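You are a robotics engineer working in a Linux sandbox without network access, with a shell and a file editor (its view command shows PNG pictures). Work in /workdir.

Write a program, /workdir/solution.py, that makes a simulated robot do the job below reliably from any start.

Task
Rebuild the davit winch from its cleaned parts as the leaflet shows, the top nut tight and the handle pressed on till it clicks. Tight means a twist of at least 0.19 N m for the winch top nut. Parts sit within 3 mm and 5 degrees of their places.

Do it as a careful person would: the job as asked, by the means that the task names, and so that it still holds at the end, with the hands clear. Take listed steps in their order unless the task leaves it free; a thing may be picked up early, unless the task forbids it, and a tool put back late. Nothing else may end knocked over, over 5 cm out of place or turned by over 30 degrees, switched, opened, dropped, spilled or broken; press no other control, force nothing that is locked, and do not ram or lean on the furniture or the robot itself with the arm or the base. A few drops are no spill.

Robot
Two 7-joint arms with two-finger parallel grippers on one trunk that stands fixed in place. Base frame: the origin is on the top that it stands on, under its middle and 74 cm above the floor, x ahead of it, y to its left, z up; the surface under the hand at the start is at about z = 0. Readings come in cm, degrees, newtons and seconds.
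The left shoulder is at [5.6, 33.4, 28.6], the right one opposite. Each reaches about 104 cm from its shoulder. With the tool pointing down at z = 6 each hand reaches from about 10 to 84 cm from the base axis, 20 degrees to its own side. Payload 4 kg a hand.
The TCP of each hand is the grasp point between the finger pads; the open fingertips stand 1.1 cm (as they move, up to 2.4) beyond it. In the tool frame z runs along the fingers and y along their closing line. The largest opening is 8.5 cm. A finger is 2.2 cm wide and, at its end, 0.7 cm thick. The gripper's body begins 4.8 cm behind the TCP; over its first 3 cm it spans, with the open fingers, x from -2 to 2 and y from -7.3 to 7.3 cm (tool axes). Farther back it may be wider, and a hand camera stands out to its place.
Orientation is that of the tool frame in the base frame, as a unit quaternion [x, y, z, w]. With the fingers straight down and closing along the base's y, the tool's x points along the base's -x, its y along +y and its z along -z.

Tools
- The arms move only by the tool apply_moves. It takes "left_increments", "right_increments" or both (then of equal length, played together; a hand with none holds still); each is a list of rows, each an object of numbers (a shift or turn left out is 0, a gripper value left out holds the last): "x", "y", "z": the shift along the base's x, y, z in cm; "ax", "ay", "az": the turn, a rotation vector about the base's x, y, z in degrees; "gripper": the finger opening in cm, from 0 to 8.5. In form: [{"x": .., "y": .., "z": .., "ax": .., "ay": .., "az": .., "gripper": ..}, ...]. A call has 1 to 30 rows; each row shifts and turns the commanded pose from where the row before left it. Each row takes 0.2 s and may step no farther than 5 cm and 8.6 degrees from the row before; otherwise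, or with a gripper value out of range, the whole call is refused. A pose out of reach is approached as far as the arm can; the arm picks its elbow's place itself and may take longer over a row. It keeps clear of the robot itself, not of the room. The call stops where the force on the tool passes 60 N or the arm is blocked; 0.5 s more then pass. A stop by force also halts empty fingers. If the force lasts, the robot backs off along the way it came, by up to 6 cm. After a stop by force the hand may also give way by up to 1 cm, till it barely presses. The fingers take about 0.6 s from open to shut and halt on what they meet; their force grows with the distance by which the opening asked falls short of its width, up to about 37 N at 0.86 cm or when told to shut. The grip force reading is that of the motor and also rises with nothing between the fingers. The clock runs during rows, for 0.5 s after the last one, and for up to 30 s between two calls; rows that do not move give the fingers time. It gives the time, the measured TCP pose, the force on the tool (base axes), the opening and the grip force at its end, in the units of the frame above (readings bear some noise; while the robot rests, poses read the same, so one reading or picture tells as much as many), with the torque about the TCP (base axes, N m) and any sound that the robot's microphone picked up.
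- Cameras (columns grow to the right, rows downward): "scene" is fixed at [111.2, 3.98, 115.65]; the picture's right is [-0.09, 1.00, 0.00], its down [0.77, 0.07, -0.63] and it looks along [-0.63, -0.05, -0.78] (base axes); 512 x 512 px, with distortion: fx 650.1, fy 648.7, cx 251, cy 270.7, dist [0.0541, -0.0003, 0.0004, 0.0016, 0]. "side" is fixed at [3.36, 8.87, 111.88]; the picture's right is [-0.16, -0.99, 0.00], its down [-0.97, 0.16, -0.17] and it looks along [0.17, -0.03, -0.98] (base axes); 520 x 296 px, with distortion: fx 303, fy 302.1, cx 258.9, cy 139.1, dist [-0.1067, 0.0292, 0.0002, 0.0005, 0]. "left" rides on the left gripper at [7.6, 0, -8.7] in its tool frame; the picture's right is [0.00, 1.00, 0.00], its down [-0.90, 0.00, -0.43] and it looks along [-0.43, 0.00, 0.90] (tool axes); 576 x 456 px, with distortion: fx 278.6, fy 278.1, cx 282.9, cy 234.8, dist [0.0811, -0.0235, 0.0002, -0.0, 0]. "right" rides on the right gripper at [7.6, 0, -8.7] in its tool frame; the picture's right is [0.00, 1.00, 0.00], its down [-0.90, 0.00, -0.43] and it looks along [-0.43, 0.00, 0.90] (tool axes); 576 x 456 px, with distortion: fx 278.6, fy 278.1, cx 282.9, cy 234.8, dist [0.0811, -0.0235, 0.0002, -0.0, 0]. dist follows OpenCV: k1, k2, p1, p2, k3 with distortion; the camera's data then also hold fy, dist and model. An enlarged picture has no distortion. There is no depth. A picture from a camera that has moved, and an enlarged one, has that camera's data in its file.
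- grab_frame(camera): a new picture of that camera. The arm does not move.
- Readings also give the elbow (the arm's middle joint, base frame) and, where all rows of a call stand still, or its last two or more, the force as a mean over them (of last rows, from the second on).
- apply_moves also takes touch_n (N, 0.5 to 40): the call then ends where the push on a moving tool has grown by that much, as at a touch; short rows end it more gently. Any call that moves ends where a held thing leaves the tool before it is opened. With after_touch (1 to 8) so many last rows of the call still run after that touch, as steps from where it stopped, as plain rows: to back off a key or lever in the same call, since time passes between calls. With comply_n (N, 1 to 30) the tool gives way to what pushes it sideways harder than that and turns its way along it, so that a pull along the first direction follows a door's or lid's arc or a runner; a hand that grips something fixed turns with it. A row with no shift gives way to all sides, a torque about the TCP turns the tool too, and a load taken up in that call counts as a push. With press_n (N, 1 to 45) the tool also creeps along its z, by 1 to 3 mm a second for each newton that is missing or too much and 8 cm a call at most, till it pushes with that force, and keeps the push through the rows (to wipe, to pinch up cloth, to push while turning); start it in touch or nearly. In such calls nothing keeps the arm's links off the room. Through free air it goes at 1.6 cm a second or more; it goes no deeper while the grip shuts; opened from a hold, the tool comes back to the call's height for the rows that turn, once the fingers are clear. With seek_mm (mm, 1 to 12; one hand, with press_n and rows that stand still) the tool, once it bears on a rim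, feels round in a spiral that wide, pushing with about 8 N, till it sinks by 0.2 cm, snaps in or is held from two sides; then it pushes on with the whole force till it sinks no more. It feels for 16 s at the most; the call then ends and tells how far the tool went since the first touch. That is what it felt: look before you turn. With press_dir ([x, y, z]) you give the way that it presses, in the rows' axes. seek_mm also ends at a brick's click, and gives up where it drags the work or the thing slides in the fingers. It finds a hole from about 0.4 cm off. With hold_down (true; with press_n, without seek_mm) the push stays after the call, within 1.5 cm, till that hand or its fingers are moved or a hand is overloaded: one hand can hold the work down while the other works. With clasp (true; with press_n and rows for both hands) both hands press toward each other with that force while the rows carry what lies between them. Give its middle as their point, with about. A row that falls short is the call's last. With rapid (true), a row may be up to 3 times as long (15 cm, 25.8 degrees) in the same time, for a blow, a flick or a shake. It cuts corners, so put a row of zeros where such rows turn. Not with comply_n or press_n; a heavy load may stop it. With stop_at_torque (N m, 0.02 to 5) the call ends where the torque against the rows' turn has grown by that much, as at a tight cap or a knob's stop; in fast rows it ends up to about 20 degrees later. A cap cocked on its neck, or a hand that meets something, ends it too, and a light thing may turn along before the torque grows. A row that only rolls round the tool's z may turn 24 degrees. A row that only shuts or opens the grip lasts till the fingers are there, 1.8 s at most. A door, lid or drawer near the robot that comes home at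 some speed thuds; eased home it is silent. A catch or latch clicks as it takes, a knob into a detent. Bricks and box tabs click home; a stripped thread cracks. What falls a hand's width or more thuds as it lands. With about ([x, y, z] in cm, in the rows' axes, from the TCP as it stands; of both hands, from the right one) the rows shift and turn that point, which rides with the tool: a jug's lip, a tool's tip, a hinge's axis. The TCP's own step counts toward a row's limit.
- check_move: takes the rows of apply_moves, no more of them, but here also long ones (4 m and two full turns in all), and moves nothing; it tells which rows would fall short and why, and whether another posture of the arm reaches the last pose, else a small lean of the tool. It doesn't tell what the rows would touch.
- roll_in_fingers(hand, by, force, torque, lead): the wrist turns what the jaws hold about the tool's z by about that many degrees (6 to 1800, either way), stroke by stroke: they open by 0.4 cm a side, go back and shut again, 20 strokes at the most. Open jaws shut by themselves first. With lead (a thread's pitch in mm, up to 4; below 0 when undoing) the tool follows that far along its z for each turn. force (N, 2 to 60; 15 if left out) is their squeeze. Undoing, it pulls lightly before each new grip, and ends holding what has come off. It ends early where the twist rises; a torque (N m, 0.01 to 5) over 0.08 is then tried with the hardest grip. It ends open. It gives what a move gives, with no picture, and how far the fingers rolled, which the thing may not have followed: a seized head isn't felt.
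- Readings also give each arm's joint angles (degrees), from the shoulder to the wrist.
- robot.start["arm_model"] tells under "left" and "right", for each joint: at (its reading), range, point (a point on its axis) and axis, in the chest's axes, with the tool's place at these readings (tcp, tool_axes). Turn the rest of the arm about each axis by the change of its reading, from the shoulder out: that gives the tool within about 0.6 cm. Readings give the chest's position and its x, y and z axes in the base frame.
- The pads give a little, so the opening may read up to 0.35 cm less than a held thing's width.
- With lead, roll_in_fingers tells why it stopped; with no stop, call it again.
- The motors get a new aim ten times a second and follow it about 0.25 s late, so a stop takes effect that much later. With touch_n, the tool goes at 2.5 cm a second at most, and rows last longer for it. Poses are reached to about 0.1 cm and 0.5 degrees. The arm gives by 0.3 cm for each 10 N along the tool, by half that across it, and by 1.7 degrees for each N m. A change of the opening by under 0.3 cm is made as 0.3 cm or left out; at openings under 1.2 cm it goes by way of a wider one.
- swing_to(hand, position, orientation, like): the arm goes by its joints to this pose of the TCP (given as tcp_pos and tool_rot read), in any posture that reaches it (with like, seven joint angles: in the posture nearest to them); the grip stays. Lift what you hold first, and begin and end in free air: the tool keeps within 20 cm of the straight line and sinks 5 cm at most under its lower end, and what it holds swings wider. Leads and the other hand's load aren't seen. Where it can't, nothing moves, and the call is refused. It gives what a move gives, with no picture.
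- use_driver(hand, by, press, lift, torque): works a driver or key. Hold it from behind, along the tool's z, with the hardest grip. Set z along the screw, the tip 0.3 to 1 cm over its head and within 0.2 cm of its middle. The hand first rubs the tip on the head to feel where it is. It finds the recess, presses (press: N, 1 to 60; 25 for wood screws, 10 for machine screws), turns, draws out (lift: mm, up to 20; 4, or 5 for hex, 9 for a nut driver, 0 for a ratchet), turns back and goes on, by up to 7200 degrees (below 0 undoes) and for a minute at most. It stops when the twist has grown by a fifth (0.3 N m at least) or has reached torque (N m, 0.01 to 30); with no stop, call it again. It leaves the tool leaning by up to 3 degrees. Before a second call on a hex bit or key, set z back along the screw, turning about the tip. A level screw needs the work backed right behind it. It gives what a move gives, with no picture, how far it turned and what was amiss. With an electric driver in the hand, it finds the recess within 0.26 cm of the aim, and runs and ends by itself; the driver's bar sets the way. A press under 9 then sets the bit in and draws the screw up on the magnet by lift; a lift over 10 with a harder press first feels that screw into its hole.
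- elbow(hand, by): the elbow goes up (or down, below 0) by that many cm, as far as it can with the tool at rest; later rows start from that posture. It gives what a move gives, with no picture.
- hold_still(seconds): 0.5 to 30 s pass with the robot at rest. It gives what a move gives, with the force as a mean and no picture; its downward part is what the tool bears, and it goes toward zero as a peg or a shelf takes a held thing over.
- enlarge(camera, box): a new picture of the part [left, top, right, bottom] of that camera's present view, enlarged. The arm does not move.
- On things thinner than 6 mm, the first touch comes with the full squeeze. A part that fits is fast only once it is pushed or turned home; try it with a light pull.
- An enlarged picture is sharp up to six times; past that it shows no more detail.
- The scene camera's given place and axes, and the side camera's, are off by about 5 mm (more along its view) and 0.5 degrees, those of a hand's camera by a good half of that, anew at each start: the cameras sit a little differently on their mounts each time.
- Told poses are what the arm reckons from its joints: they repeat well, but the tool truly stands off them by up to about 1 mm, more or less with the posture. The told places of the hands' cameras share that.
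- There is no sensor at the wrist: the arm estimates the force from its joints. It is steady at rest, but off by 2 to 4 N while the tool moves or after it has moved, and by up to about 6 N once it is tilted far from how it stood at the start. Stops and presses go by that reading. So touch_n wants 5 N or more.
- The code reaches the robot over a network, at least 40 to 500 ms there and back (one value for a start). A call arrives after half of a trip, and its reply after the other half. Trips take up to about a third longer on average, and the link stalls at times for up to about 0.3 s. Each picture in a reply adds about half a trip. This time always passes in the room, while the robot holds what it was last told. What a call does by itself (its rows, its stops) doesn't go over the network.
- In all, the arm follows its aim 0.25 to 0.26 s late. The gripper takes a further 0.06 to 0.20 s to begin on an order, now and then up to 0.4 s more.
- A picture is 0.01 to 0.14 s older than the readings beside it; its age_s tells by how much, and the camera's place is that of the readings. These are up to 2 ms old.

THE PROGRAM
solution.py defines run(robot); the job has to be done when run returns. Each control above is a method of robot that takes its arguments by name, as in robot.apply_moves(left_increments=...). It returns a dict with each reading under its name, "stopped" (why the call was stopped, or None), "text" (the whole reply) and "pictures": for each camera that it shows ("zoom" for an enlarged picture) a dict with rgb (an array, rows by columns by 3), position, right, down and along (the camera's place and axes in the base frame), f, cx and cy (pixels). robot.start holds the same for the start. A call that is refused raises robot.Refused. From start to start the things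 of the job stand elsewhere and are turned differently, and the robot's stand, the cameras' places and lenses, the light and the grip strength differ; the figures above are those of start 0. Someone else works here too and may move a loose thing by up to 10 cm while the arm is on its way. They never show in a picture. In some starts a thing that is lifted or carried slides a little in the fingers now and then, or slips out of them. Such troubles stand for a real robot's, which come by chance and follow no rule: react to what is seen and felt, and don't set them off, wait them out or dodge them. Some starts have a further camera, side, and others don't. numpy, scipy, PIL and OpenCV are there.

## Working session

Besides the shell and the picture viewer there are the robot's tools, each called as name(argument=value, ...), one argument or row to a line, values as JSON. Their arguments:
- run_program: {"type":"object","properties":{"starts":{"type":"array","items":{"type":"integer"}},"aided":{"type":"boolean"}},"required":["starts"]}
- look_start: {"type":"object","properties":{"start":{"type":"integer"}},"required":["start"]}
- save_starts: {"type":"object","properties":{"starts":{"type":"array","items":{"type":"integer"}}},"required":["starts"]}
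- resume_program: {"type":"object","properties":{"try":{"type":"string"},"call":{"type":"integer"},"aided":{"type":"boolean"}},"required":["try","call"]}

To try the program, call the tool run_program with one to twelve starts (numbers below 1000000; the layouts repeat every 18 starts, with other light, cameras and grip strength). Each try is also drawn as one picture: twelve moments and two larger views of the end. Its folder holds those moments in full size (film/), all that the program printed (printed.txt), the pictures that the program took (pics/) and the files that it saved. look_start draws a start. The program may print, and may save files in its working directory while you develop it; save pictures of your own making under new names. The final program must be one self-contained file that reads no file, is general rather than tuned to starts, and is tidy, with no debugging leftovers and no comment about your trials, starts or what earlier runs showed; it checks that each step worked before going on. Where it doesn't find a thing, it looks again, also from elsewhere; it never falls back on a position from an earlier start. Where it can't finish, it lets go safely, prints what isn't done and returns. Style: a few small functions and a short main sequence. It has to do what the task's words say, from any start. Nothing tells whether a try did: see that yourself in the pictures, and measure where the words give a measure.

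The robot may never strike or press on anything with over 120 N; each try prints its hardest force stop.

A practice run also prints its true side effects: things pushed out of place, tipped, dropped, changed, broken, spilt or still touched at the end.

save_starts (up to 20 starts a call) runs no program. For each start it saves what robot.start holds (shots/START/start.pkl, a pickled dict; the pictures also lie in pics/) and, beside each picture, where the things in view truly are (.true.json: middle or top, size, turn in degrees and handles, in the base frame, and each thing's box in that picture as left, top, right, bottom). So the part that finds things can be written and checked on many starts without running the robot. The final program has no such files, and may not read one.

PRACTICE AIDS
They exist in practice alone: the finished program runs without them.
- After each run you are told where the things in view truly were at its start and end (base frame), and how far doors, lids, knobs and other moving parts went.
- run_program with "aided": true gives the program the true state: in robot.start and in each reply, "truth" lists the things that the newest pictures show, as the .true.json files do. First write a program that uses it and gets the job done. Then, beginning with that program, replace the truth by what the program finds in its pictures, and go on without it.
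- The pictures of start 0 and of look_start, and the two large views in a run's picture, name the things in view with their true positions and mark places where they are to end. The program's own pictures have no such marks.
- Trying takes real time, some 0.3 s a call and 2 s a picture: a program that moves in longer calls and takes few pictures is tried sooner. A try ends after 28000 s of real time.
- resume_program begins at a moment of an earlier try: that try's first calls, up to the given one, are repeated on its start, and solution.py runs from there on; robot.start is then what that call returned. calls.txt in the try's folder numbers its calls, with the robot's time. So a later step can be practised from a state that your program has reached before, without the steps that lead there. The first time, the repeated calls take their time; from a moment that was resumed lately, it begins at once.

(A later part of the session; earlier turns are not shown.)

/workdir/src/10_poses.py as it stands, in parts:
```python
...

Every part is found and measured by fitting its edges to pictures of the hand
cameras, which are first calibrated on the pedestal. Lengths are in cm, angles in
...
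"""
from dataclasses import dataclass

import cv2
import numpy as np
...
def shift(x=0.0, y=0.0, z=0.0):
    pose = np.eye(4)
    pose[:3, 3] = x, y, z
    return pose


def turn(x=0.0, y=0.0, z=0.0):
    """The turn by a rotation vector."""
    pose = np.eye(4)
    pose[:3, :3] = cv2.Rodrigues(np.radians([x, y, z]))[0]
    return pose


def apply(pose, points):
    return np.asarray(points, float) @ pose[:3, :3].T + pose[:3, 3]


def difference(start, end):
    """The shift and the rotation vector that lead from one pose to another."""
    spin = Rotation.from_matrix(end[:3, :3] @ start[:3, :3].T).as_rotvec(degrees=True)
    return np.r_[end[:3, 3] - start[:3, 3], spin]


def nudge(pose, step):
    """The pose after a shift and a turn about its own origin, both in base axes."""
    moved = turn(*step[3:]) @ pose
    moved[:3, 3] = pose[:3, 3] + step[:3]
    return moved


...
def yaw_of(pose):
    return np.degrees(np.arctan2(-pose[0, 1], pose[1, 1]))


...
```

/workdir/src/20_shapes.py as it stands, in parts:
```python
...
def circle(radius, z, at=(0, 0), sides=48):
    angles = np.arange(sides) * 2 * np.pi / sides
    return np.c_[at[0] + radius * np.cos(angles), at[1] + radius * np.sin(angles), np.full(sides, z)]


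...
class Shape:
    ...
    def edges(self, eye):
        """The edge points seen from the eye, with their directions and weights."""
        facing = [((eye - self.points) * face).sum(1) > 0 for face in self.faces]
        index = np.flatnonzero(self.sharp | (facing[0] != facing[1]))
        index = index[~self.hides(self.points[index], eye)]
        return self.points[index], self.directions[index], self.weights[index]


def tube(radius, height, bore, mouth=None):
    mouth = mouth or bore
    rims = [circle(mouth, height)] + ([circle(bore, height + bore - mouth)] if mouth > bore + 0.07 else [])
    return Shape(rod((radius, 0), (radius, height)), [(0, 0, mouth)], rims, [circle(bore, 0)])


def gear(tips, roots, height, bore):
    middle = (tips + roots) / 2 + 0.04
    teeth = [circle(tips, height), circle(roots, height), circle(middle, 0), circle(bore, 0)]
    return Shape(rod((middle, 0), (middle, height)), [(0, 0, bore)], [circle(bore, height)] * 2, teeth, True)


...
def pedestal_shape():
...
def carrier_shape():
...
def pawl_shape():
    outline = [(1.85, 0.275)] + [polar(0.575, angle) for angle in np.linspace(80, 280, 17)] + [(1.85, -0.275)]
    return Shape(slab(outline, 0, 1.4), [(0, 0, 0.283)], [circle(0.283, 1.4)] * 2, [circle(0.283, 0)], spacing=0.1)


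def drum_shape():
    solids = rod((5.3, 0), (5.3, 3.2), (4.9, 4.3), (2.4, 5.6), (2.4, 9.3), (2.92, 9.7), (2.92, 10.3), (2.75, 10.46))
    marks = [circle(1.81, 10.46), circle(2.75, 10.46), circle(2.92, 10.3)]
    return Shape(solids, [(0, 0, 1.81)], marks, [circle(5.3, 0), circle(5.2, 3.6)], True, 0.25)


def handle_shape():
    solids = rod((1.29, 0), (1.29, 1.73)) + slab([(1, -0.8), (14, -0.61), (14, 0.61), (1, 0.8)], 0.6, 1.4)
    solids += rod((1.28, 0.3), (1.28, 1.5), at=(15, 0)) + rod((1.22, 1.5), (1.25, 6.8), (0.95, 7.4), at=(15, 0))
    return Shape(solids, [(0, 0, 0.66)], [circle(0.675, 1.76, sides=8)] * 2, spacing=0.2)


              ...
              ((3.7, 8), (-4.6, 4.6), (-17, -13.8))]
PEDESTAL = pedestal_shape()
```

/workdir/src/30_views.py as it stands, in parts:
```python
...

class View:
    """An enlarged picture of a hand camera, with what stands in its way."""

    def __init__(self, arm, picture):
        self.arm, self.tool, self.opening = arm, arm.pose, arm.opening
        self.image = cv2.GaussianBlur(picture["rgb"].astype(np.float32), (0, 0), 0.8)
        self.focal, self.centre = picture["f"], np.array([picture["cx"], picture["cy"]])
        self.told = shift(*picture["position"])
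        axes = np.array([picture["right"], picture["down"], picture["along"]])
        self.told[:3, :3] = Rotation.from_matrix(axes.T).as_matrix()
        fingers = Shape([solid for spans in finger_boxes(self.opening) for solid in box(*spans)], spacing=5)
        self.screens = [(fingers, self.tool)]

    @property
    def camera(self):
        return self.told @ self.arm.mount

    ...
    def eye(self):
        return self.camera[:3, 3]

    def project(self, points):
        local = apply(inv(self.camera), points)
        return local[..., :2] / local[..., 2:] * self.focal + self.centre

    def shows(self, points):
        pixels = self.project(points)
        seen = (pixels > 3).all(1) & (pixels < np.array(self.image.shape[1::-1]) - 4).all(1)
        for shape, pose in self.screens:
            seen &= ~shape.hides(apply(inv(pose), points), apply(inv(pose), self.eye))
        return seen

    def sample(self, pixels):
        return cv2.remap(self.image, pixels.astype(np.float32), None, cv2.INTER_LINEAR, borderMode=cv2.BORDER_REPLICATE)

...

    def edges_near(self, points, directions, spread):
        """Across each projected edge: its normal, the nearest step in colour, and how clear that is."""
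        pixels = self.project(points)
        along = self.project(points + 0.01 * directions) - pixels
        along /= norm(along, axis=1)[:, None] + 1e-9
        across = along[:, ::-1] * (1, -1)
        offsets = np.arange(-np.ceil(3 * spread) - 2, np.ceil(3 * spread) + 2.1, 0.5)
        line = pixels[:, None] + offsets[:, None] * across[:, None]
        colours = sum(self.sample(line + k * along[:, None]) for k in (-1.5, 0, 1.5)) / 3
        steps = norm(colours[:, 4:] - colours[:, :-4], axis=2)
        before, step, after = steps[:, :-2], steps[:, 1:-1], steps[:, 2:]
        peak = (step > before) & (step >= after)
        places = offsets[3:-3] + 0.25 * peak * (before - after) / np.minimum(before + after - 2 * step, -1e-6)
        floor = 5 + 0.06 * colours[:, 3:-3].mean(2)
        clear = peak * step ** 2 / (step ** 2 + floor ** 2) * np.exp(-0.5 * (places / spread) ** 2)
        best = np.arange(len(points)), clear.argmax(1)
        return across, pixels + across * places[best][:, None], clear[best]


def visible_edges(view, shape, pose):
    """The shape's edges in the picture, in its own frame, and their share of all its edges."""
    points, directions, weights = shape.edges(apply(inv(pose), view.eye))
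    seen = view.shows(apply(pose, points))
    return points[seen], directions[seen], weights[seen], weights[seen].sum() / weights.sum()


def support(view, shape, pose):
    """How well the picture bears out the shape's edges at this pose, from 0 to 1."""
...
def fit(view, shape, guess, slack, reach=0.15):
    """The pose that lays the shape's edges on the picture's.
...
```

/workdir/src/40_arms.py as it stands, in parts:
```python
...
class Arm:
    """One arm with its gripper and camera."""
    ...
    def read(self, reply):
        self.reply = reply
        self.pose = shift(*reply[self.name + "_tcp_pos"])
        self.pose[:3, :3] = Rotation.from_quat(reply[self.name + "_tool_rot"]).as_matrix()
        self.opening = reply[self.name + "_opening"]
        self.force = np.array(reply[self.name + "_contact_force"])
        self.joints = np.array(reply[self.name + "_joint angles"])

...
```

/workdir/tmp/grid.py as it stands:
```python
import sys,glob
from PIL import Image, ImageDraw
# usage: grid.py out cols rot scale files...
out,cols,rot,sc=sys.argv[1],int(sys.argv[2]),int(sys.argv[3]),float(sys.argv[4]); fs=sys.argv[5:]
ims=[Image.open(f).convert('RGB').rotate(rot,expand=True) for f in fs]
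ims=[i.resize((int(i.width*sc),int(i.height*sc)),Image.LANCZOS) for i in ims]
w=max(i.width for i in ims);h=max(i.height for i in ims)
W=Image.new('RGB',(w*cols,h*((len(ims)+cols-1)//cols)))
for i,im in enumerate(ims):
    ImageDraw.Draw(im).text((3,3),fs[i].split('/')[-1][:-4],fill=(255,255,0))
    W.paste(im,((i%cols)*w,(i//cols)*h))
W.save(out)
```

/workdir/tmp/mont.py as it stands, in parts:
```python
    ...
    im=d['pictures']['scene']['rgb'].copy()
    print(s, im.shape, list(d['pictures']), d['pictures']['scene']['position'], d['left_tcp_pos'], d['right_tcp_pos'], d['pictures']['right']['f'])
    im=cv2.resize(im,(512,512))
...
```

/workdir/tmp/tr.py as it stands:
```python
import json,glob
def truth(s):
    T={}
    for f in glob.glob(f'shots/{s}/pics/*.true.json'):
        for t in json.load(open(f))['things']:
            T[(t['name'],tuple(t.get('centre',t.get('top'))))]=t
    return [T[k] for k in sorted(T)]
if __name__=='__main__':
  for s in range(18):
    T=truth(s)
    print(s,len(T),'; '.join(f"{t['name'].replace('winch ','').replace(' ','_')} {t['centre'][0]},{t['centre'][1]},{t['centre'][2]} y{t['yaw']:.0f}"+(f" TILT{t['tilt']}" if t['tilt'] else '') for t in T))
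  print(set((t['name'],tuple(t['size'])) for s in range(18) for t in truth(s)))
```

View /workdir/start0/pics/000_scene.png

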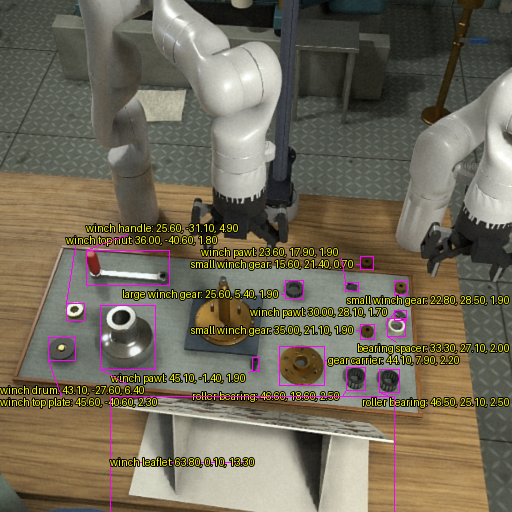

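```bash
cd /workdir && python3 tmp/tr.py && ls runs/009_start18/pics && python3 tmp/grid.py tmp/a.png 4 0 0.75 runs/009_start18/pics/*zoom*.png
```

```text
0 16 bearing_spacer 33.3,27.1,2.0 y-143; gear_carrier 44.1,7.9,2.2 y-78; large_gear 25.6,5.4,1.9 y-90; roller_bearing 46.5,25.1,2.5 y-15; roller_bearing 46.6,18.6,2.5 y-19; small_gear 15.6,21.4,0.7 y147; small_gear 22.8,28.5,1.9 y144; small_gear 35.0,21.1,1.9 y118; drum 43.1,-27.6,6.4 y-90; handle 25.6,-31.1,4.9 y-90; leaflet 63.8,0.1,13.3 y-92; pawl 23.6,17.9,1.9 y79; pawl 30.0,28.1,1.7 y-146 TILT90; pawl 45.1,-1.4,1.9 y-6; top_nut 36.0,-40.6,1.8 y14; top_plate 45.6,-40.6,2.3 y-90
1 16 bearing_spacer 39.8,41.6,2.0 y36; gear_carrier 43.4,22.9,2.2 y-135; large_gear 15.8,15.0,0.7 y-147; roller_bearing 45.6,33.4,2.5 y-90; roller_bearing 46.6,40.4,2.5 y-90; small_gear 16.8,8.5,0.7 y-77; small_gear 21.9,43.8,1.9 y-15; small_gear 28.2,26.5,1.9 y-136; drum 44.0,-8.4,6.4 y-163; handle 25.6,-16.1,4.9 y-90; leaflet 63.8,-0.4,13.3 y-91; pawl 16.2,40.2,0.7 y20; pawl 16.3,30.6,0.7 y140; pawl 49.4,10.0,1.9 y5; top_nut 36.4,-26.6,1.8 y140; top_plate 45.6,-25.6,2.3 y-90
2 16 bearing_spacer 48.9,19.8,2.0 y-80; gear_carrier 44.1,7.9,2.2 y-78; large_gear 15.9,-16.4,0.7 y39; roller_bearing 39.5,18.9,2.5 y-35; roller_bearing 41.4,25.5,2.5 y155; small_gear 16.8,9.0,0.7 y-91; small_gear 23.6,25.5,1.9 y117; small_gear 32.3,27.9,1.9 y131; drum 43.1,-27.6,6.4 y-90; handle 25.6,-31.1,4.9 y-90; pawl 15.9,23.3,0.7 y147; pawl 27.4,13.1,1.7 y155 TILT90; pawl 45.8,-6.6,1.9 y-112; pedestal 35.6,-8.6,9.1 y-90; top_nut 37.1,-42.4,1.8 y-100; top_plate 45.6,-40.6,2.3 y-90
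3 16 bearing_spacer 48.8,37.7,2.0 y168; gear_carrier 44.1,17.9,2.2 y-78; large_gear 25.6,15.4,1.9 y-90; roller_bearing 42.1,31.4,2.5 y16; roller_bearing 42.8,38.1,2.5 y-67; small_gear 20.9,36.2,1.9 y44; small_gear 21.1,26.9,1.9 y-164; small_gear 30.9,38.2,1.9 y-150; drum 43.1,-17.6,6.4 y-90; handle 25.6,-21.1,4.9 y-90; pawl 17.0,21.4,0.7 y-118; pawl 30.6,34.6,1.9 y-7; pawl 47.5,4.8,1.9 y15; pedestal 35.6,1.4,9.1 y-90; top_nut 37.1,-30.6,1.8 y-90; top_plate 45.6,-30.6,2.3 y-90
4 16 bearing_spacer 32.8,35.4,2.0 y9; gear_carrier 44.1,17.9,2.2 y-78; large_gear 25.6,15.4,1.9 y-90; roller_bearing 41.6,39.4,2.7 y-149 TILT9; roller_bearing 47.7,29.6,2.5 y-55; small_gear 16.7,33.0,0.7 y23; small_gear 25.9,40.0,2.2 y163 TILT14; small_gear 31.4,25.9,1.9 y14; drum 44.8,-12.1,6.4 y176; handle 25.6,-21.1,4.9 y-90; pawl 15.7,38.0,0.5 y-68 TILT90; pawl 20.2,26.6,1.9 y47; pawl 49.4,9.7,1.9 y21; pedestal 35.6,1.4,9.1 y-90; top_nut 35.6,-25.1,1.8 y119; top_plate 45.6,-30.6,2.3 y-90
5 16 bearing_spacer 33.6,21.2,2.0 y-173; gear_carrier 37.8,8.0,2.2 y107; large_gear 10.2,-10.0,0.7 y77; roller_bearing 40.3,19.5,2.5 y-11; roller_bearing 50.9,17.0,1.3 y3; small_gear 11.2,26.0,0.7 y-37; small_gear 23.1,26.8,1.9 y-149; small_gear 27.5,27.0,1.9 y94; drum 38.7,-25.7,6.4 y-5; handle 20.6,-31.1,4.9 y-90; leaflet 58.9,-12.2,13.3 y-90; pawl 15.1,21.0,1.9 y-93; pawl 15.5,0.2,1.9 y-86; pawl 28.7,6.2,1.9 y-20; top_nut 30.5,-35.6,1.8 y-59; top_plate 40.6,-40.6,2.3 y-90
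6 16 bearing_spacer 39.3,38.5,2.0 y-46; gear_carrier 41.2,19.6,2.2 y-179; large_gear 16.1,32.0,0.7 y32; roller_bearing 47.8,39.6,2.8 y140 TILT9; roller_bearing 55.0,35.3,1.3 y94; small_gear 21.8,39.2,1.9 y117; small_gear 27.3,34.5,1.9 y50; small_gear 31.6,27.0,1.9 y-80; drum 43.1,-17.6,6.4 y-90; handle 25.6,-21.1,4.9 y-90; leaflet 63.4,-2.1,13.3 y-89; pawl 16.9,4.2,0.7 y-55; pawl 33.6,29.7,1.9 y30; pawl 46.3,7.8,1.9 y78; top_nut 55.1,-30.7,0.6 y100; top_plate 45.6,-30.6,2.3 y-90
7 16 bearing_spacer 38.4,38.4,2.0 y-137; gear_carrier 44.1,17.9,2.2 y-78; large_gear 16.1,30.7,0.7 y65; roller_bearing 43.0,28.7,2.5 y-27; roller_bearing 46.6,35.4,2.5 y-90; small_gear 15.8,25.0,0.7 y-151; small_gear 16.8,10.5,0.7 y5; small_gear 23.9,37.9,1.9 y-124; drum 43.1,-17.6,6.4 y-90; handle 25.6,-21.1,4.9 y-90; pawl 16.1,-1.6,0.5 y78 TILT90; pawl 26.6,38.1,1.9 y148; pawl 33.7,16.2,1.9 y-20; pedestal 35.6,1.4,9.1 y-90; top_nut 37.0,-26.1,1.8 y31; top_plate 45.6,-30.6,2.3 y-90
8 16 bearing_spacer 42.5,24.9,2.0 y-171; gear_carrier 42.4,16.6,2.2 y83; large_gear 25.6,15.4,1.9 y-90; roller_bearing 42.6,37.4,2.5 y-125; roller_bearing 55.4,33.6,1.3 y-53; small_gear 24.3,29.4,1.9 y-108; small_gear 28.4,33.2,1.9 y-67; small_gear 31.3,26.9,1.9 y121; drum 42.7,-15.8,6.4 y85; handle 25.6,-21.1,4.9 y-90; pawl -1.0,32.5,0.7 y21 TILT180; pawl 31.5,37.4,1.9 y-152; pawl 48.7,6.5,1.9 y102; pedestal 35.6,1.4,9.1 y-90; top_nut 54.9,-28.9,0.6 y-143; top_plate 45.6,-30.6,2.3 y-90
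9 16 bearing_spacer 35.1,43.0,2.0 y14; gear_carrier 44.1,22.9,2.2 y-78; large_gear 15.9,18.7,0.7 y-124; roller_bearing 45.6,33.4,2.5 y-90; roller_bearing 47.6,43.8,2.5 y57; small_gear 16.3,31.8,0.7 y-92; small_gear 25.3,39.4,1.9 y89; small_gear 29.9,36.8,1.9 y-166; drum 43.1,-12.6,6.4 y-90; handle 25.6,-16.1,4.9 y-90; pawl 17.0,25.1,0.7 y69; pawl 24.1,43.7,1.9 y-36; pawl 33.7,21.2,1.9 y-20; pedestal 35.6,6.4,9.1 y-90; top_nut 37.6,-25.6,1.8 y159; top_plate 45.6,-25.6,2.3 y-90
10 16 bearing_spacer 38.6,40.4,2.0 y-90; gear_carrier 44.1,22.9,2.2 y-78; large_gear 30.8,36.5,1.9 y112; roller_bearing 41.0,36.3,2.5 y141; roller_bearing 46.9,39.1,2.5 y86; small_gear 16.2,8.7,0.7 y39; small_gear 16.4,40.0,0.7 y154; small_gear 30.0,43.8,1.9 y23; drum 43.1,-12.6,6.4 y-90; handle 25.6,-16.1,4.9 y-90; pawl 16.7,19.0,0.7 y-125; pawl 19.5,39.2,2.2 y-147 TILT15; pawl 33.7,21.2,1.9 y-20; pedestal 35.6,6.4,9.1 y-90; top_nut 55.0,-27.2,0.6 y-4; top_plate 45.6,-25.6,2.3 y-90
11 16 bearing_spacer 54.6,26.6,0.8 y56; gear_carrier 43.5,11.5,2.2 y-78; large_gear 25.0,9.0,1.9 y-90; roller_bearing 33.1,32.4,2.5 y101; roller_bearing 42.3,29.4,2.5 y-141; small_gear 23.7,28.9,2.4 y102 TILT90; small_gear 28.0,31.9,1.9 y72; small_gear 47.0,28.9,2.4 y55 TILT90; drum 42.5,-24.0,6.4 y-90; handle 25.0,-27.5,4.9 y-90; pawl 27.5,28.1,1.9 y-162; pawl 33.0,23.3,1.9 y30; pawl 33.1,9.8,1.9 y-20; pedestal 35.0,-5.0,9.1 y-90; top_nut 55.3,-30.8,0.6 y51; top_plate 45.0,-37.0,2.3 y-90
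12 16 bearing_spacer 44.7,39.2,2.2 y-15 TILT8; gear_carrier 44.1,17.9,2.2 y-78; large_gear 16.1,2.3,0.7 y-32; roller_bearing 45.7,30.0,2.5 y-114; roller_bearing 55.4,36.8,1.3 y-44; small_gear 20.1,29.5,1.9 y0; small_gear 21.3,34.2,1.9 y177; small_gear 28.6,37.6,1.9 y-171; drum 43.1,-17.6,6.4 y-90; handle 25.6,-21.1,4.9 y-90; leaflet 63.8,-4.7,13.3 y-91; pawl 20.0,24.9,1.9 y90; pawl 33.7,16.2,1.9 y-20; pawl 37.1,10.7,1.7 y-82 TILT90; top_nut 39.1,-40.7,0.6 y76; top_plate 45.6,-30.6,2.3 y-90
13 16 bearing_spacer 35.0,32.5,2.0 y8; gear_carrier 40.5,17.1,2.2 y-87; large_gear 10.6,6.7,0.7 y122; roller_bearing 35.0,28.5,2.5 y153; roller_bearing 42.0,33.8,2.5 y1; small_gear 10.9,23.1,0.7 y-80; small_gear 16.0,29.9,1.9 y129; small_gear 27.3,32.3,1.9 y115; drum 38.1,-22.6,6.4 y-90; handle 20.6,-26.1,4.9 y-90; pawl 15.8,19.5,1.9 y-145; pawl 20.2,34.7,1.9 y10; pawl 28.7,11.2,1.9 y-20; pedestal 30.6,-3.6,9.1 y-90; top_nut 30.6,-30.5,1.8 y75; top_plate 40.6,-35.6,2.3 y-90
14 16 bearing_spacer 39.9,36.7,2.0 y-54; gear_carrier 44.3,17.2,2.2 y-113; large_gear 16.3,34.1,0.7 y20; roller_bearing 45.8,33.5,2.5 y-4; roller_bearing 46.0,27.0,2.5 y-90; small_gear 15.6,5.1,0.7 y-133; small_gear 23.7,30.6,1.9 y-87; small_gear 29.9,36.1,1.9 y125; drum 44.4,-19.0,6.4 y-90; handle 15.8,-5.5,1.3 y91 TILT90; pawl 16.3,20.5,0.7 y-31; pawl 23.5,23.1,1.9 y159; pawl 45.4,8.5,1.9 y-146; pedestal 37.0,0.0,9.1 y-90; top_nut 34.9,-33.6,1.8 y-86; top_plate 45.6,-32.0,2.5 y-90 TILT25
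15 16 bearing_spacer 50.4,34.8,2.0 y-91; gear_carrier 43.2,20.4,2.2 y31; large_gear 25.6,15.4,1.9 y-90; roller_bearing 42.7,30.5,2.5 y-67; roller_bearing 48.4,30.7,2.5 y5; small_gear 16.7,23.9,0.7 y160; small_gear 22.1,32.2,1.9 y8; small_gear 31.0,38.4,1.9 y-117; drum 43.1,-17.6,6.4 y-90; handle 25.6,-21.1,4.9 y-90; pawl 19.2,36.9,2.2 y-148 TILT18; pawl 22.8,37.8,1.9 y-118; pawl 47.2,-2.3,1.9 y-59; pedestal 35.6,1.4,9.1 y-90; top_nut 34.7,-40.7,0.6 y-7; top_plate 45.6,-30.6,2.3 y-90
16 16 bearing_spacer 36.7,35.9,2.0 y-164; gear_carrier 44.1,17.9,2.2 y-78; large_gear 25.6,15.4,1.9 y-90; roller_bearing 42.4,31.9,2.5 y17; roller_bearing 55.1,33.2,1.3 y46; small_gear 21.2,40.2,2.2 y85 TILT16; small_gear 23.3,33.4,1.9 y-130; small_gear 26.9,34.8,1.9 y86; drum 43.1,-17.6,6.4 y-90; handle 25.6,-21.1,4.9 y-90; pawl 16.8,27.9,0.7 y93; pawl 28.8,29.6,1.9 y84; pawl 43.6,-6.3,1.9 y96; pedestal 35.6,1.4,9.1 y-90; top_nut 37.1,-30.6,1.8 y-90; top_plate 45.6,-30.6,2.3 y-90
17 16 bearing_spacer 37.5,35.3,2.0 y-91; gear_carrier 44.1,17.9,2.2 y-78; large_gear 25.6,15.4,1.9 y-90; roller_bearing 47.7,28.8,2.5 y178; roller_bearing 55.4,38.3,1.3 y-156; small_gear 16.2,7.2,0.7 y146; small_gear 20.9,35.3,1.9 y-168; small_gear 32.2,38.9,1.9 y90; drum 43.1,-17.6,6.4 y-90; handle 25.6,-21.1,4.9 y-90; leaflet 63.6,-6.7,13.3 y-89; pawl 22.0,31.3,1.9 y-85; pawl 29.6,29.2,1.9 y178; pawl 49.2,3.6,1.9 y33; top_nut 37.1,-25.0,1.8 y-29; top_plate 45.6,-30.6,2.3 y-90
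{('winch handle', (17.6, 2.6, 7.4)), ('large winch gear', (3.9, 3.9, 1.4)), ('winch drum', (10.6, 10.6, 10.4)), ('winch leaflet', (42.0, 19.3, 26.5)), ('gear carrier', (9.0, 9.0, 1.9)), ('winch top plate', (5.2, 5.2, 0.4)), ('bearing spacer', (3.4, 3.4, 1.6)), ('winch pawl', (2.4, 1.2, 1.4)), ('winch pedestal', (15.0, 15.0, 15.8)), ('winch top nut', (3.4, 3.4, 1.2)), ('roller bearing', (3.5, 3.5, 2.6)), ('small winch gear', (2.5, 2.5, 1.4))}
000_left.json
000_left.png
000_right.json
000_right.png
000_scene.json
000_scene.png
000_side.json
000_side.png
005_zoom.json
005_zoom.png
007_zoom.json
007_zoom.png
010_zoom.json
010_zoom.png
012_zoom.json
012_zoom.png
015_zoom.json
015_zoom.png
017_zoom.json
017_zoom.png
019_zoom.json
019_zoom.png
022_zoom.json
022_zoom.png
025_zoom.json
025_zoom.png
027_zoom.json
027_zoom.png
030_zoom.json
030_zoom.png
032_zoom.json
032_zoom.png
035_zoom.json
035_zoom.png
037_zoom.json
037_zoom.png
```

```bash
cd /workdir && cat > dev/off.py <<'EOF'
# offline harness: load the sources and a recording
import glob, pickle, sys, time, types
exec(''.join(open(f).read() for f in sorted(glob.glob('/workdir/src/*.py'))))
def stream(path):
    out = []
    with open(path, 'rb') as f:
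        while True:
            try: name, kw, o = pickle.load(f)
            except EOFError: return out
            for p in o.get('pictures', {}).values(): p['rgb'] = cv2.imdecode(p['rgb'], 1)
            out.append((name, kw, o))
def load(folder):
    log = stream(glob.glob(f'/workdir/runs/{folder}*/rec.pkl')[0])
    robot = types.SimpleNamespace(start=log[0][2])
    arms = {n: Arm(robot, n) for n in ('left', 'right')}
    views = []
    for i, (name, kw, o) in enumerate(log):
        if 'left_tcp_pos' in o:
            for a in arms.values(): a.read(o)
        if name == 'enlarge' and 'pictures' in o and kw['camera'] in arms:
            v = View(arms[kw['camera']], o['pictures']['zoom']); v.rgb = o['pictures']['zoom']['rgb']; v.truth = o.get('truth', []); v.n = i
            views.append(v)
    return log, arms, views
def draw(view, items, scale=1, crop=None):
    im = cv2.resize(view.rgb, None, fx=scale, fy=scale, interpolation=cv2.INTER_CUBIC)
    for shape, pose, *label in items:
        p = visible_edges(view, shape, pose)[0]
        if not len(p): continue
        px = (view.project(apply(pose, p)) + .5) * scale - .5
        for u, v in px: cv2.circle(im, (int(round(u)), int(round(v))), 0, (0, 255, 0), -1)
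        if label: cv2.putText(im, label[0], (int(px[:, 0].min()), int(px[:, 1].min()) - 2), 0, .4, (255, 255, 0), 1)
    return im
def sheet(ims, cols, out='/workdir/tmp/a.png', rot=False):
    h, w = max(i.shape[0] for i in ims), max(i.shape[1] for i in ims)
    S = np.zeros((h * -(-len(ims) // cols), w * cols, 3), np.uint8)
    for k, i in enumerate(ims): S[k // cols * h:k // cols * h + i.shape[0], k % cols * w:k % cols * w + i.shape[1]] = i
    cv2.imwrite(out, S[..., ::-1])
np.set_printoptions(precision=3, suppress=True, linewidth=170)
EOF
python3 - <<'EOF'
exec(open('/workdir/dev/off.py').read())
log, arms, views = load('009_start18')
print(len(views), views[0].truth[:2])
sheet([cv2.resize(v.rgb, None, fx=.7, fy=.7, interpolation=cv2.INTER_AREA) for v in views[:3]+views[4:7]+views[-2:]], 4)
EOF
```

```text
14 [{'name': 'large winch gear', 'centre': [25.6, 5.4, 1.9], 'size': [3.9, 3.9, 1.4], 'yaw': -90.0, 'tilt': 0, 'foot_top_z': [1.2, 2.6]}, {'name': 'small winch gear', 'centre': [35.0, 21.1, 1.9], 'size': [2.5, 2.5, 1.4], 'yaw': 118.0, 'tilt': 0, 'foot_top_z': [1.2, 2.6]}]
```

View /workdir/tmp/a.png

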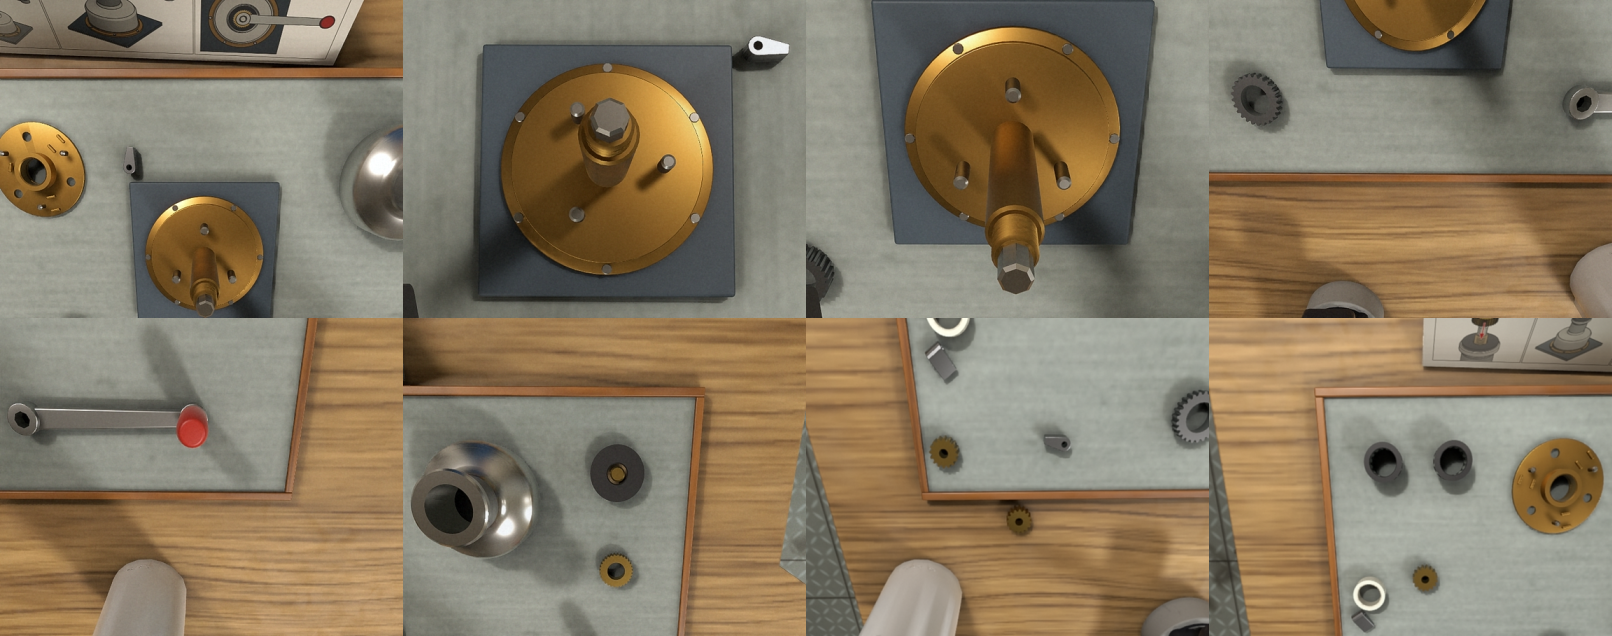

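```bash
cd /workdir && python3 - <<'EOF'
s = open('src/20_shapes.py').read()
s = s.replace("PEDESTAL = pedestal_shape()\n", "")
open('src/20_shapes.py', 'w').write(s.rstrip() + "\n\n\n")
EOF
cat > src/25_kinds.py <<'EOF'
# ---------------------------------------------------------------- parts

@dataclass(eq=False)
class Kind:
    """A sort of part: it looks the same after a turn by its period, and may lie in these ways."""
    name: str
    shape: Shape
    period: int = 0
    lying: tuple = ()


ON_SIDE = (turn(x=90),)
PEDESTAL = Kind("pedestal", pedestal_shape(), 360)
LARGE_GEAR = Kind("large gear", gear(1.97, 1.78, 1.4, 1.23), 0, ON_SIDE)
SMALL_GEAR = Kind("small gear", gear(1.27, 1.08, 1.4, 0.43), 0, ON_SIDE)
CARRIER = Kind("carrier", carrier_shape(), 120)
PAWL = Kind("pawl", pawl_shape(), 360, (turn(x=90) @ turn(z=-9.4),))
BEARING = Kind("bearing", tube(1.76, 2.6, 1.235, 1.29), 0, ON_SIDE)
SPACER = Kind("spacer", tube(1.685, 1.6, 1.235, 1.336), 0, ON_SIDE)
DRUM = Kind("drum", drum_shape())
PLATE = Kind("top plate", tube(2.6, 0.4, 0.94, 1.04))
NUT = Kind("top nut", tube(1.72, 1.2, 0.93), 0, ON_SIDE)
HANDLE = Kind("handle", handle_shape(), 360, (turn(x=90), turn(x=-90)))
TRAY_TOP = 1.2


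EOF
python3 - <<'EOF'
s = open('/workdir/src/30_views.py').read()
s = s.replace('''        self.screens = [(fingers, self.tool)]
''', '''        self.screens, self.maps = [(fingers, self.tool)], {}
''')
s = s.replace('''    def edges_near(self''', '''    def ground(self, pixel, z):
        """The point at that height which a pixel shows."""
        ray = self.camera[:3, :3] @ np.r_[(pixel - self.centre) / self.focal, 1]
        return self.eye + ray * (z - self.eye[2]) / ray[2]

    @cached_property
    def grid(self):
        """The x and y of a map of the tray's plane that covers the picture."""
        rows, columns = self.image.shape[:2]
        corners = np.array([self.ground((u, v), TRAY_TOP)[:2] for u in (0, columns) for v in (0, rows)])
        middle = self.ground((columns / 2, rows / 2), TRAY_TOP)[:2]
        low, high = np.maximum(corners.min(0), middle - 32), np.minimum(corners.max(0), middle + 32)
        return np.stack(np.meshgrid(*map(np.arange, low, high, (CELL, CELL)), indexing="ij"), axis=2)

    def edge_map(self, z, slant):
        """How clearly an edge runs at that slant through each cell, if it lies at that height."""
        if z not in self.maps:
            pixels = self.project(np.dstack([self.grid, np.full(self.grid.shape[:2], z)]))
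            inside = cv2.inRange(pixels, (1, 1), (self.image.shape[1] - 2, self.image.shape[0] - 2)) > 0
            colours = cv2.GaussianBlur(self.sample(pixels), (0, 0), 0.5)
            slope = cv2.Sobel(colours, -1, 0, 1) / 4 + 1j * cv2.Sobel(colours, -1, 1, 0) / 4
            floor = 6 + 0.08 * colours.mean(2)
            self.maps[z] = inside * (slope ** 2).sum(2) / ((abs(slope) ** 2).sum(2) + floor ** 2)
        if (z, slant) not in self.maps:
            match = (-self.maps[z] * np.exp(-2j * np.radians(slant))).real.clip(0).astype(np.float32) ** 2
            self.maps[z, slant] = np.pad(cv2.GaussianBlur(match, (0, 0), 0.6), MARGIN)
        return self.maps[z, slant]

    def edges_near(self''')
s = s.replace('''class View:''', '''CELL, MARGIN = 0.1, 120


class View:''')
s = s.rstrip() + '''


def search(view, shape, rest, period, count):
    """The likeliest places of a shape that rests in this way on the tray's plane, at any yaw."""
    corners = apply(rest, shape.corners)
    low, high = corners.min(0), corners.max(0)
    rest = shift(*-(low + high)[:2] / 2, TRAY_TOP - low[2]) @ rest
    points, directions, weights = shape.edges(apply(inv(rest), (0, 0, 300)))
    points, directions = apply(rest, points), directions @ rest[:3, :3].T
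    picks = np.flatnonzero(abs(directions[:, 2]) < 0.7)
    picks = picks[np.linspace(0, len(picks) - 1, min(len(picks), 90)).astype(int)]
    yaws = np.arange(0, max(period, 1), min(12, 25 / norm((high - low)[:2]) * 2))
    rows, columns = view.grid.shape[:2]
    best, best_yaw = np.zeros((2, rows, columns), np.float32)
    for yaw in yaws:
        score = np.zeros_like(best)
        for (x, y, z), (dx, dy, _), weight in zip(apply(turn(z=yaw), points[picks]), directions[picks], weights[picks]):
            slant = round((np.degrees(np.arctan2(dy, dx)) + yaw) / 15) % 12 * 15
            i, j = MARGIN + round(x / CELL), MARGIN + round(y / CELL)
            score += np.float32(weight) * view.edge_map(round(z / 0.4) * 0.4, slant)[i:i + rows, j:j + columns]
        best_yaw[score > best], best = yaw, np.maximum(best, score)
    peaks = np.argwhere((best >= cv2.dilate(best, np.ones((15, 15)))) & (best > 0))
    peaks = sorted(map(tuple, peaks), key=best.__getitem__, reverse=True)[:count]
    return [(best[cell] / weights[picks].sum(), shift(*view.grid[cell]) @ turn(z=best_yaw[cell]) @ rest) for cell in peaks]


'''
open('/workdir/src/30_views.py', 'w').write(s)
s = open('/workdir/src/10_poses.py').read()
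s = s.replace("from dataclasses import dataclass\n", "from dataclasses import dataclass\nfrom functools import cached_property\n")
open('/workdir/src/10_poses.py', 'w').write(s)
EOF
cat > tmp/t1.py <<'EOF'
exec(open('/workdir/dev/off.py').read())
log, arms, views = load(sys.argv[1])
ims=[]
for v in views[:4]:
    t=time.time()
    c = search(v, PEDESTAL.shape, np.eye(4), 360, 2)
    t1=time.time()
    p = fit(v, PEDESTAL.shape, c[0][1], [1,1,1,2,2,3], 0.4)
    t2=time.time()
    print([(round(float(s),2), q[:2,3], round(yaw_of(q))) for s,q in c], difference(np.eye(4), p), round(support(v, PEDESTAL.shape, p),2), round(t1-t,2), round(t2-t1,2))
    ims.append(draw(v, [(PEDESTAL.shape, p)]))
sheet(ims, 2)
EOF
python3 tmp/t1.py 009_start18
```

```text
[(0.39, array([35.491, -8.934]), -89), (0.18, array([44.491,  2.966]), 90)] [ 35.495  -8.856   1.029   0.241  -0.096 -90.192] 0.66 2.23 0.13
[(0.51, array([35.706, -8.747]), 0), (0.19, array([ 37.106, -10.547]), -110)] [35.703 -8.698  0.988  0.144  0.238 -0.094] 0.82 0.9 0.15
[(0.42, array([35.486, -8.862]), 0), (0.15, array([36.286, -7.262]), -68)] [35.42  -8.868  1.054 -0.001 -0.133 -0.163] 0.8 1.06 0.18
[(0.46, array([35.384, -8.573]), 0), (0.17, array([36.984, -9.473]), -164)] [35.356 -8.545  1.059 -0.267 -0.013 -0.15 ] 0.82 1.07 0.17
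```

View /workdir/tmp/a.png

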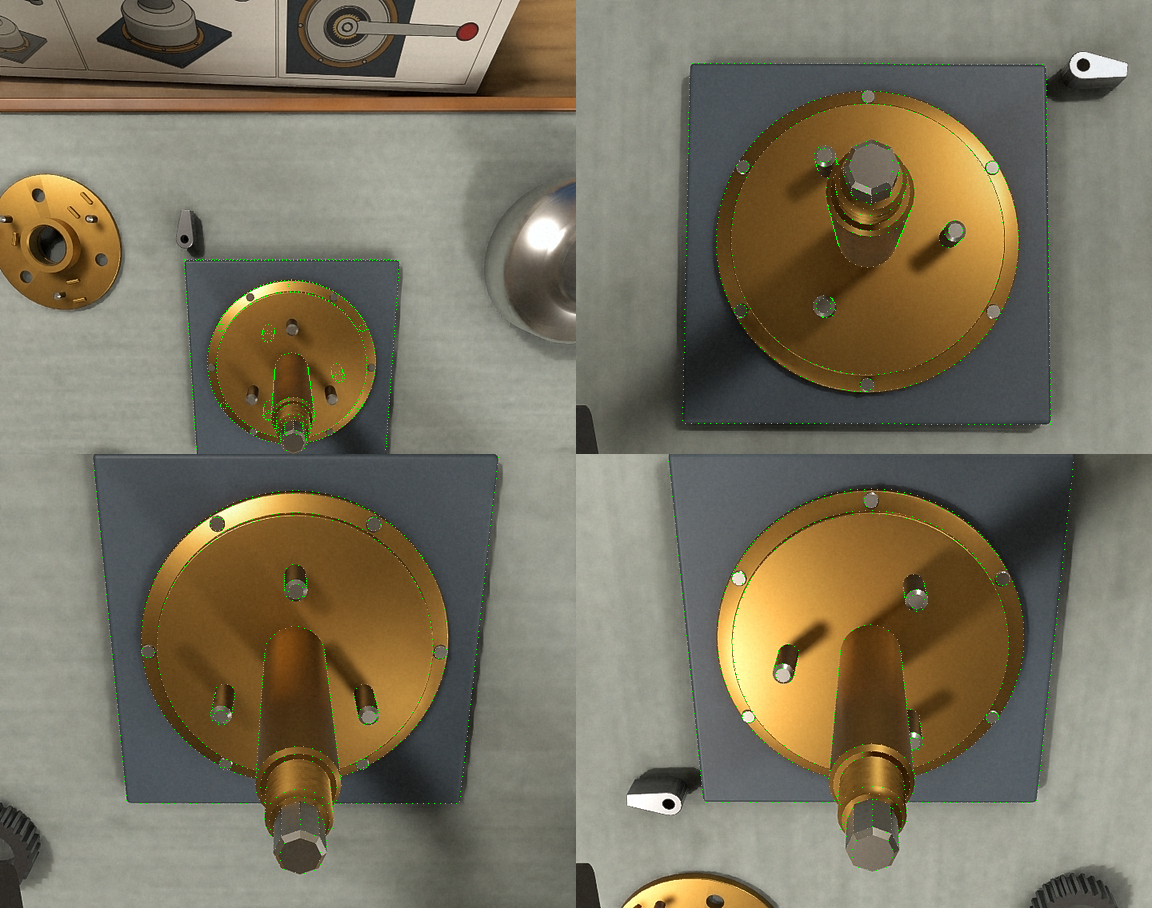

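```bash
cd /workdir && cat > tmp/t2.py <<'EOF'
exec(open('/workdir/dev/off.py').read())
def spot_pedestal(v):
    guess = search(v, PEDESTAL.shape, np.eye(4), 90, 1)[0][1]
    pose = fit(v, PEDESTAL.shape, guess, [1,1,1,2,2,3], 0.3)
    return max((pose @ turn(z=90*k) for k in range(4)), key=lambda p: support(v, PEDESTAL.shape, p))
PTS = np.array([(6,0,1),(-6,0,1),(0,6,1),(0,-6,1),(0,0,15)])
def calibrate(arm, views, poses):
    pixels = [v.project(apply(p, PTS)) for v, p in zip(views, poses)]
    def misses(x):
        arm.mount = nudge(np.eye(4), x[:6])
        base = shift(x[6], x[7], TRAY_TOP) @ turn(z=x[8])
        return np.r_[np.ravel([v.project(apply(base, PTS)) - px for v, px in zip(views, pixels)]), x[:6]]
    r = least_squares(misses, np.r_[np.zeros(6), poses[0][:2,3], yaw_of(poses[0])])
    m = misses(r.x)
    return r.x, np.sqrt((m[:-6]**2).mean())
if __name__ == '__main__':
  for run in sys.argv[1:]:
    log, arms, views = load(run)
    for k in (0, 7):
        vs = views[k+1:k+4]; arm = vs[0].arm
        poses = [spot_pedestal(v) for v in vs]
        x, rms = calibrate(arm, vs, poses)
        print(run, arm.name, x, round(rms, 2), [round(float(support(v, PEDESTAL.shape, fit(v, PEDESTAL.shape, shift(x[6],x[7],1.2)@turn(z=x[8]), [.1,.1,.1,.2,.2,.3], .08))),2) for v in vs])
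        for v in views[k:k+4]:
            print('   ', difference(shift(x[6],x[7],1.2)@turn(z=x[8]), fit(v, PEDESTAL.shape, shift(x[6],x[7],1.2)@turn(z=x[8]), [1,1,1,2,2,3], .1)))
EOF
python3 tmp/t2.py 009_start18 009_start19 009_start20
```

```text
009_start18 right [-0.273 -0.15  -0.187 -0.175  0.184 -0.344 35.543 -8.667  0.23 ] 0.25 [0.82, 0.8, 0.82]
    [ 0.038 -0.022 -0.017  0.029 -0.036 -0.056]
    [-0.011  0.002 -0.024 -0.032  0.027  0.004]
    [-0.002 -0.012 -0.01  -0.017  0.043 -0.003]
    [ 0.001  0.    -0.001 -0.095  0.005  0.009]
009_start18 left [-0.182  0.317 -0.072  0.176 -0.248  0.301 35.528 -8.524 -0.127] 0.31 [0.68, 0.74, 0.72]
    [ 0.074  0.043  0.018  0.043 -0.027 -0.102]
    [-0.016 -0.006 -0.029  0.001  0.032 -0.028]
    [ 0.012  0.014  0.014  0.01   0.056 -0.001]
    [-0.    -0.003  0.027 -0.006  0.016  0.022]
009_start19 right [ 0.25  -0.129 -0.257 -0.015 -0.039 -0.017 35.613  6.385 -0.008] 0.11 [0.77, 0.72, 0.77]
    [ 0.08  -0.02   0.041 -0.035 -0.123 -0.093]
    [ 0.002 -0.002  0.027  0.012 -0.004  0.017]
    [-0.006 -0.003 -0.017 -0.031 -0.035 -0.04 ]
    [ 0.004  0.003 -0.007  0.009 -0.032  0.023]
009_start19 left [-0.4    0.098  0.189 -0.23   0.013 -0.369 35.61   6.427  0.112] 0.19 [0.75, 0.73, 0.74]
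    [ 0.057  0.018  0.02   0.065 -0.12  -0.04 ]
    [-0.004 -0.003  0.015 -0.003 -0.003 -0.016]
    [-0.005  0.013 -0.018  0.03  -0.031  0.003]
    [ 0.009 -0.008 -0.009  0.014 -0.032  0.01 ]
009_start20 right [ 0.015  0.324  0.226 -0.238  0.186 -0.329 35.526 -8.673  0.23 ] 0.47 [0.81, 0.77, 0.8]
    [ 0.039 -0.021  0.012  0.021 -0.057 -0.095]
    [-0.016  0.018 -0.061 -0.062  0.032  0.027]
    [-0.    -0.029  0.008 -0.026  0.009 -0.026]
    [ 0.014  0.016 -0.032 -0.108 -0.004  0.019]
009_start20 left [-0.096  0.218 -0.003  0.033 -0.123  0.327 35.561 -8.571 -0.295] 0.31 [0.69, 0.74, 0.74]
    [ 0.068  0.033  0.048  0.061 -0.047 -0.067]
    [ 0.001 -0.014  0.024 -0.051  0.008  0.005]
    [-0.023  0.009 -0.004 -0.011  0.043 -0.034]
    [ 0.009  0.003 -0.001  0.011  0.022  0.024]
```

```bash
cd /workdir && cat > tmp/t3.py <<'EOF'
__name__='x'
exec(open('/workdir/tmp/t2.py').read())
log, arms, views = load(sys.argv[1])
for k in (0, 7):
    vs = views[k+1:k+4]; x, rms = calibrate(vs[0].arm, vs, [spot_pedestal(v) for v in vs])
px, py = x[6:8]
xs = np.arange(35, -32, -.075) ; ys = np.arange(52, -52, -.075)
G = np.stack(np.meshgrid(xs + px, ys + py, indexing='ij'), 2); out = np.zeros(G.shape[:2] + (3,), np.uint8)
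for i in (0, 4, 5, 6, 12, 13):
    v = views[i]; p = v.project(np.dstack([G, np.full(G.shape[:2], 1.8)]))
    m = cv2.inRange(p, (1, 1), (574, 454)) > 0; out[m] = v.sample(p)[m]
for a in range(-30, 35, 5):
    r = int((35 - a) / .075); cv2.line(out, (0, r), (25, r), (255,255,0)); cv2.putText(out, str(a), (28, r+4), 0, .4, (255,255,0))
for a in range(-50, 51, 5):
    c = int((52 - a) / .075); cv2.line(out, (c, 0), (c, 15), (255,255,0)); cv2.putText(out, str(a), (c-8, 28), 0, .4, (255,255,0))
cv2.imwrite('/workdir/tmp/a.png', out[..., ::-1])
def prof(line, coords):
    d = norm(np.diff(line.astype(float), axis=0), axis=1)
    return [(round(float(coords[i]) - .04, 2), int(d[i])) for i in range(1, len(d)-1) if d[i] > 11 and d[i] >= d[i-1] and d[i] > d[i+1]]
for y in (36, 14, -14, -36):
    c = int((52 - y) / .075); print('y', y, [e for e in prof(out[:, c-8:c+8].mean(1), xs) if 15 < abs(e[0]) < 22])
for xx in (-13, 14):
    r = int((35 - xx) / .075); print('x', xx, [e for e in prof(out[r-8:r+8].mean(0), ys) if 36 < abs(e[0]) < 43])
print([t for v in views for t in v.truth if 'leaflet' in t['name']][:1], px, py)
EOF
python3 tmp/t3.py 009_start19
```

```text
y 36 [(20.18, 19), (18.31, 13), (17.33, 37), (16.73, 50), (16.43, 49), (-16.49, 27), (-16.64, 25), (-16.87, 21), (-17.39, 39), (-17.99, 29), (-18.74, 13), (-20.24, 11)]
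y 14 [(18.83, 63), (18.46, 26), (17.41, 12), (16.88, 14), (16.58, 36), (-16.49, 37), (-16.64, 27), (-17.32, 26), (-17.92, 12), (-19.12, 12), (-19.49, 16)]
y -14 [(18.68, 15), (18.08, 43), (17.86, 41), (17.33, 37), (16.73, 57), (16.43, 38), (-16.42, 32), (-16.64, 39), (-17.32, 11), (-17.99, 17)]
y -36 [(21.38, 11), (19.73, 11), (18.61, 13), (17.63, 12), (17.41, 23), (16.66, 30), (16.51, 30), (-16.49, 22), (-16.72, 13), (-17.39, 23), (-17.99, 19)]
x -13 [(39.96, 11), (39.21, 22), (39.06, 30), (36.06, 19), (-39.09, 34), (-39.62, 12), (-39.92, 11)]
x 14 [(39.88, 20), (39.28, 35), (39.13, 35), (-39.09, 27), (-39.24, 22), (-39.99, 23), (-40.74, 14)]
[{'name': 'winch leaflet', 'centre': [63.8, -0.5, 13.3], 'size': [42.0, 19.3, 26.5], 'yaw': -91.0, 'tilt': 0, 'foot_top_z': [0.0, 26.5]}] 35.609894196175645 6.42722566482688
```

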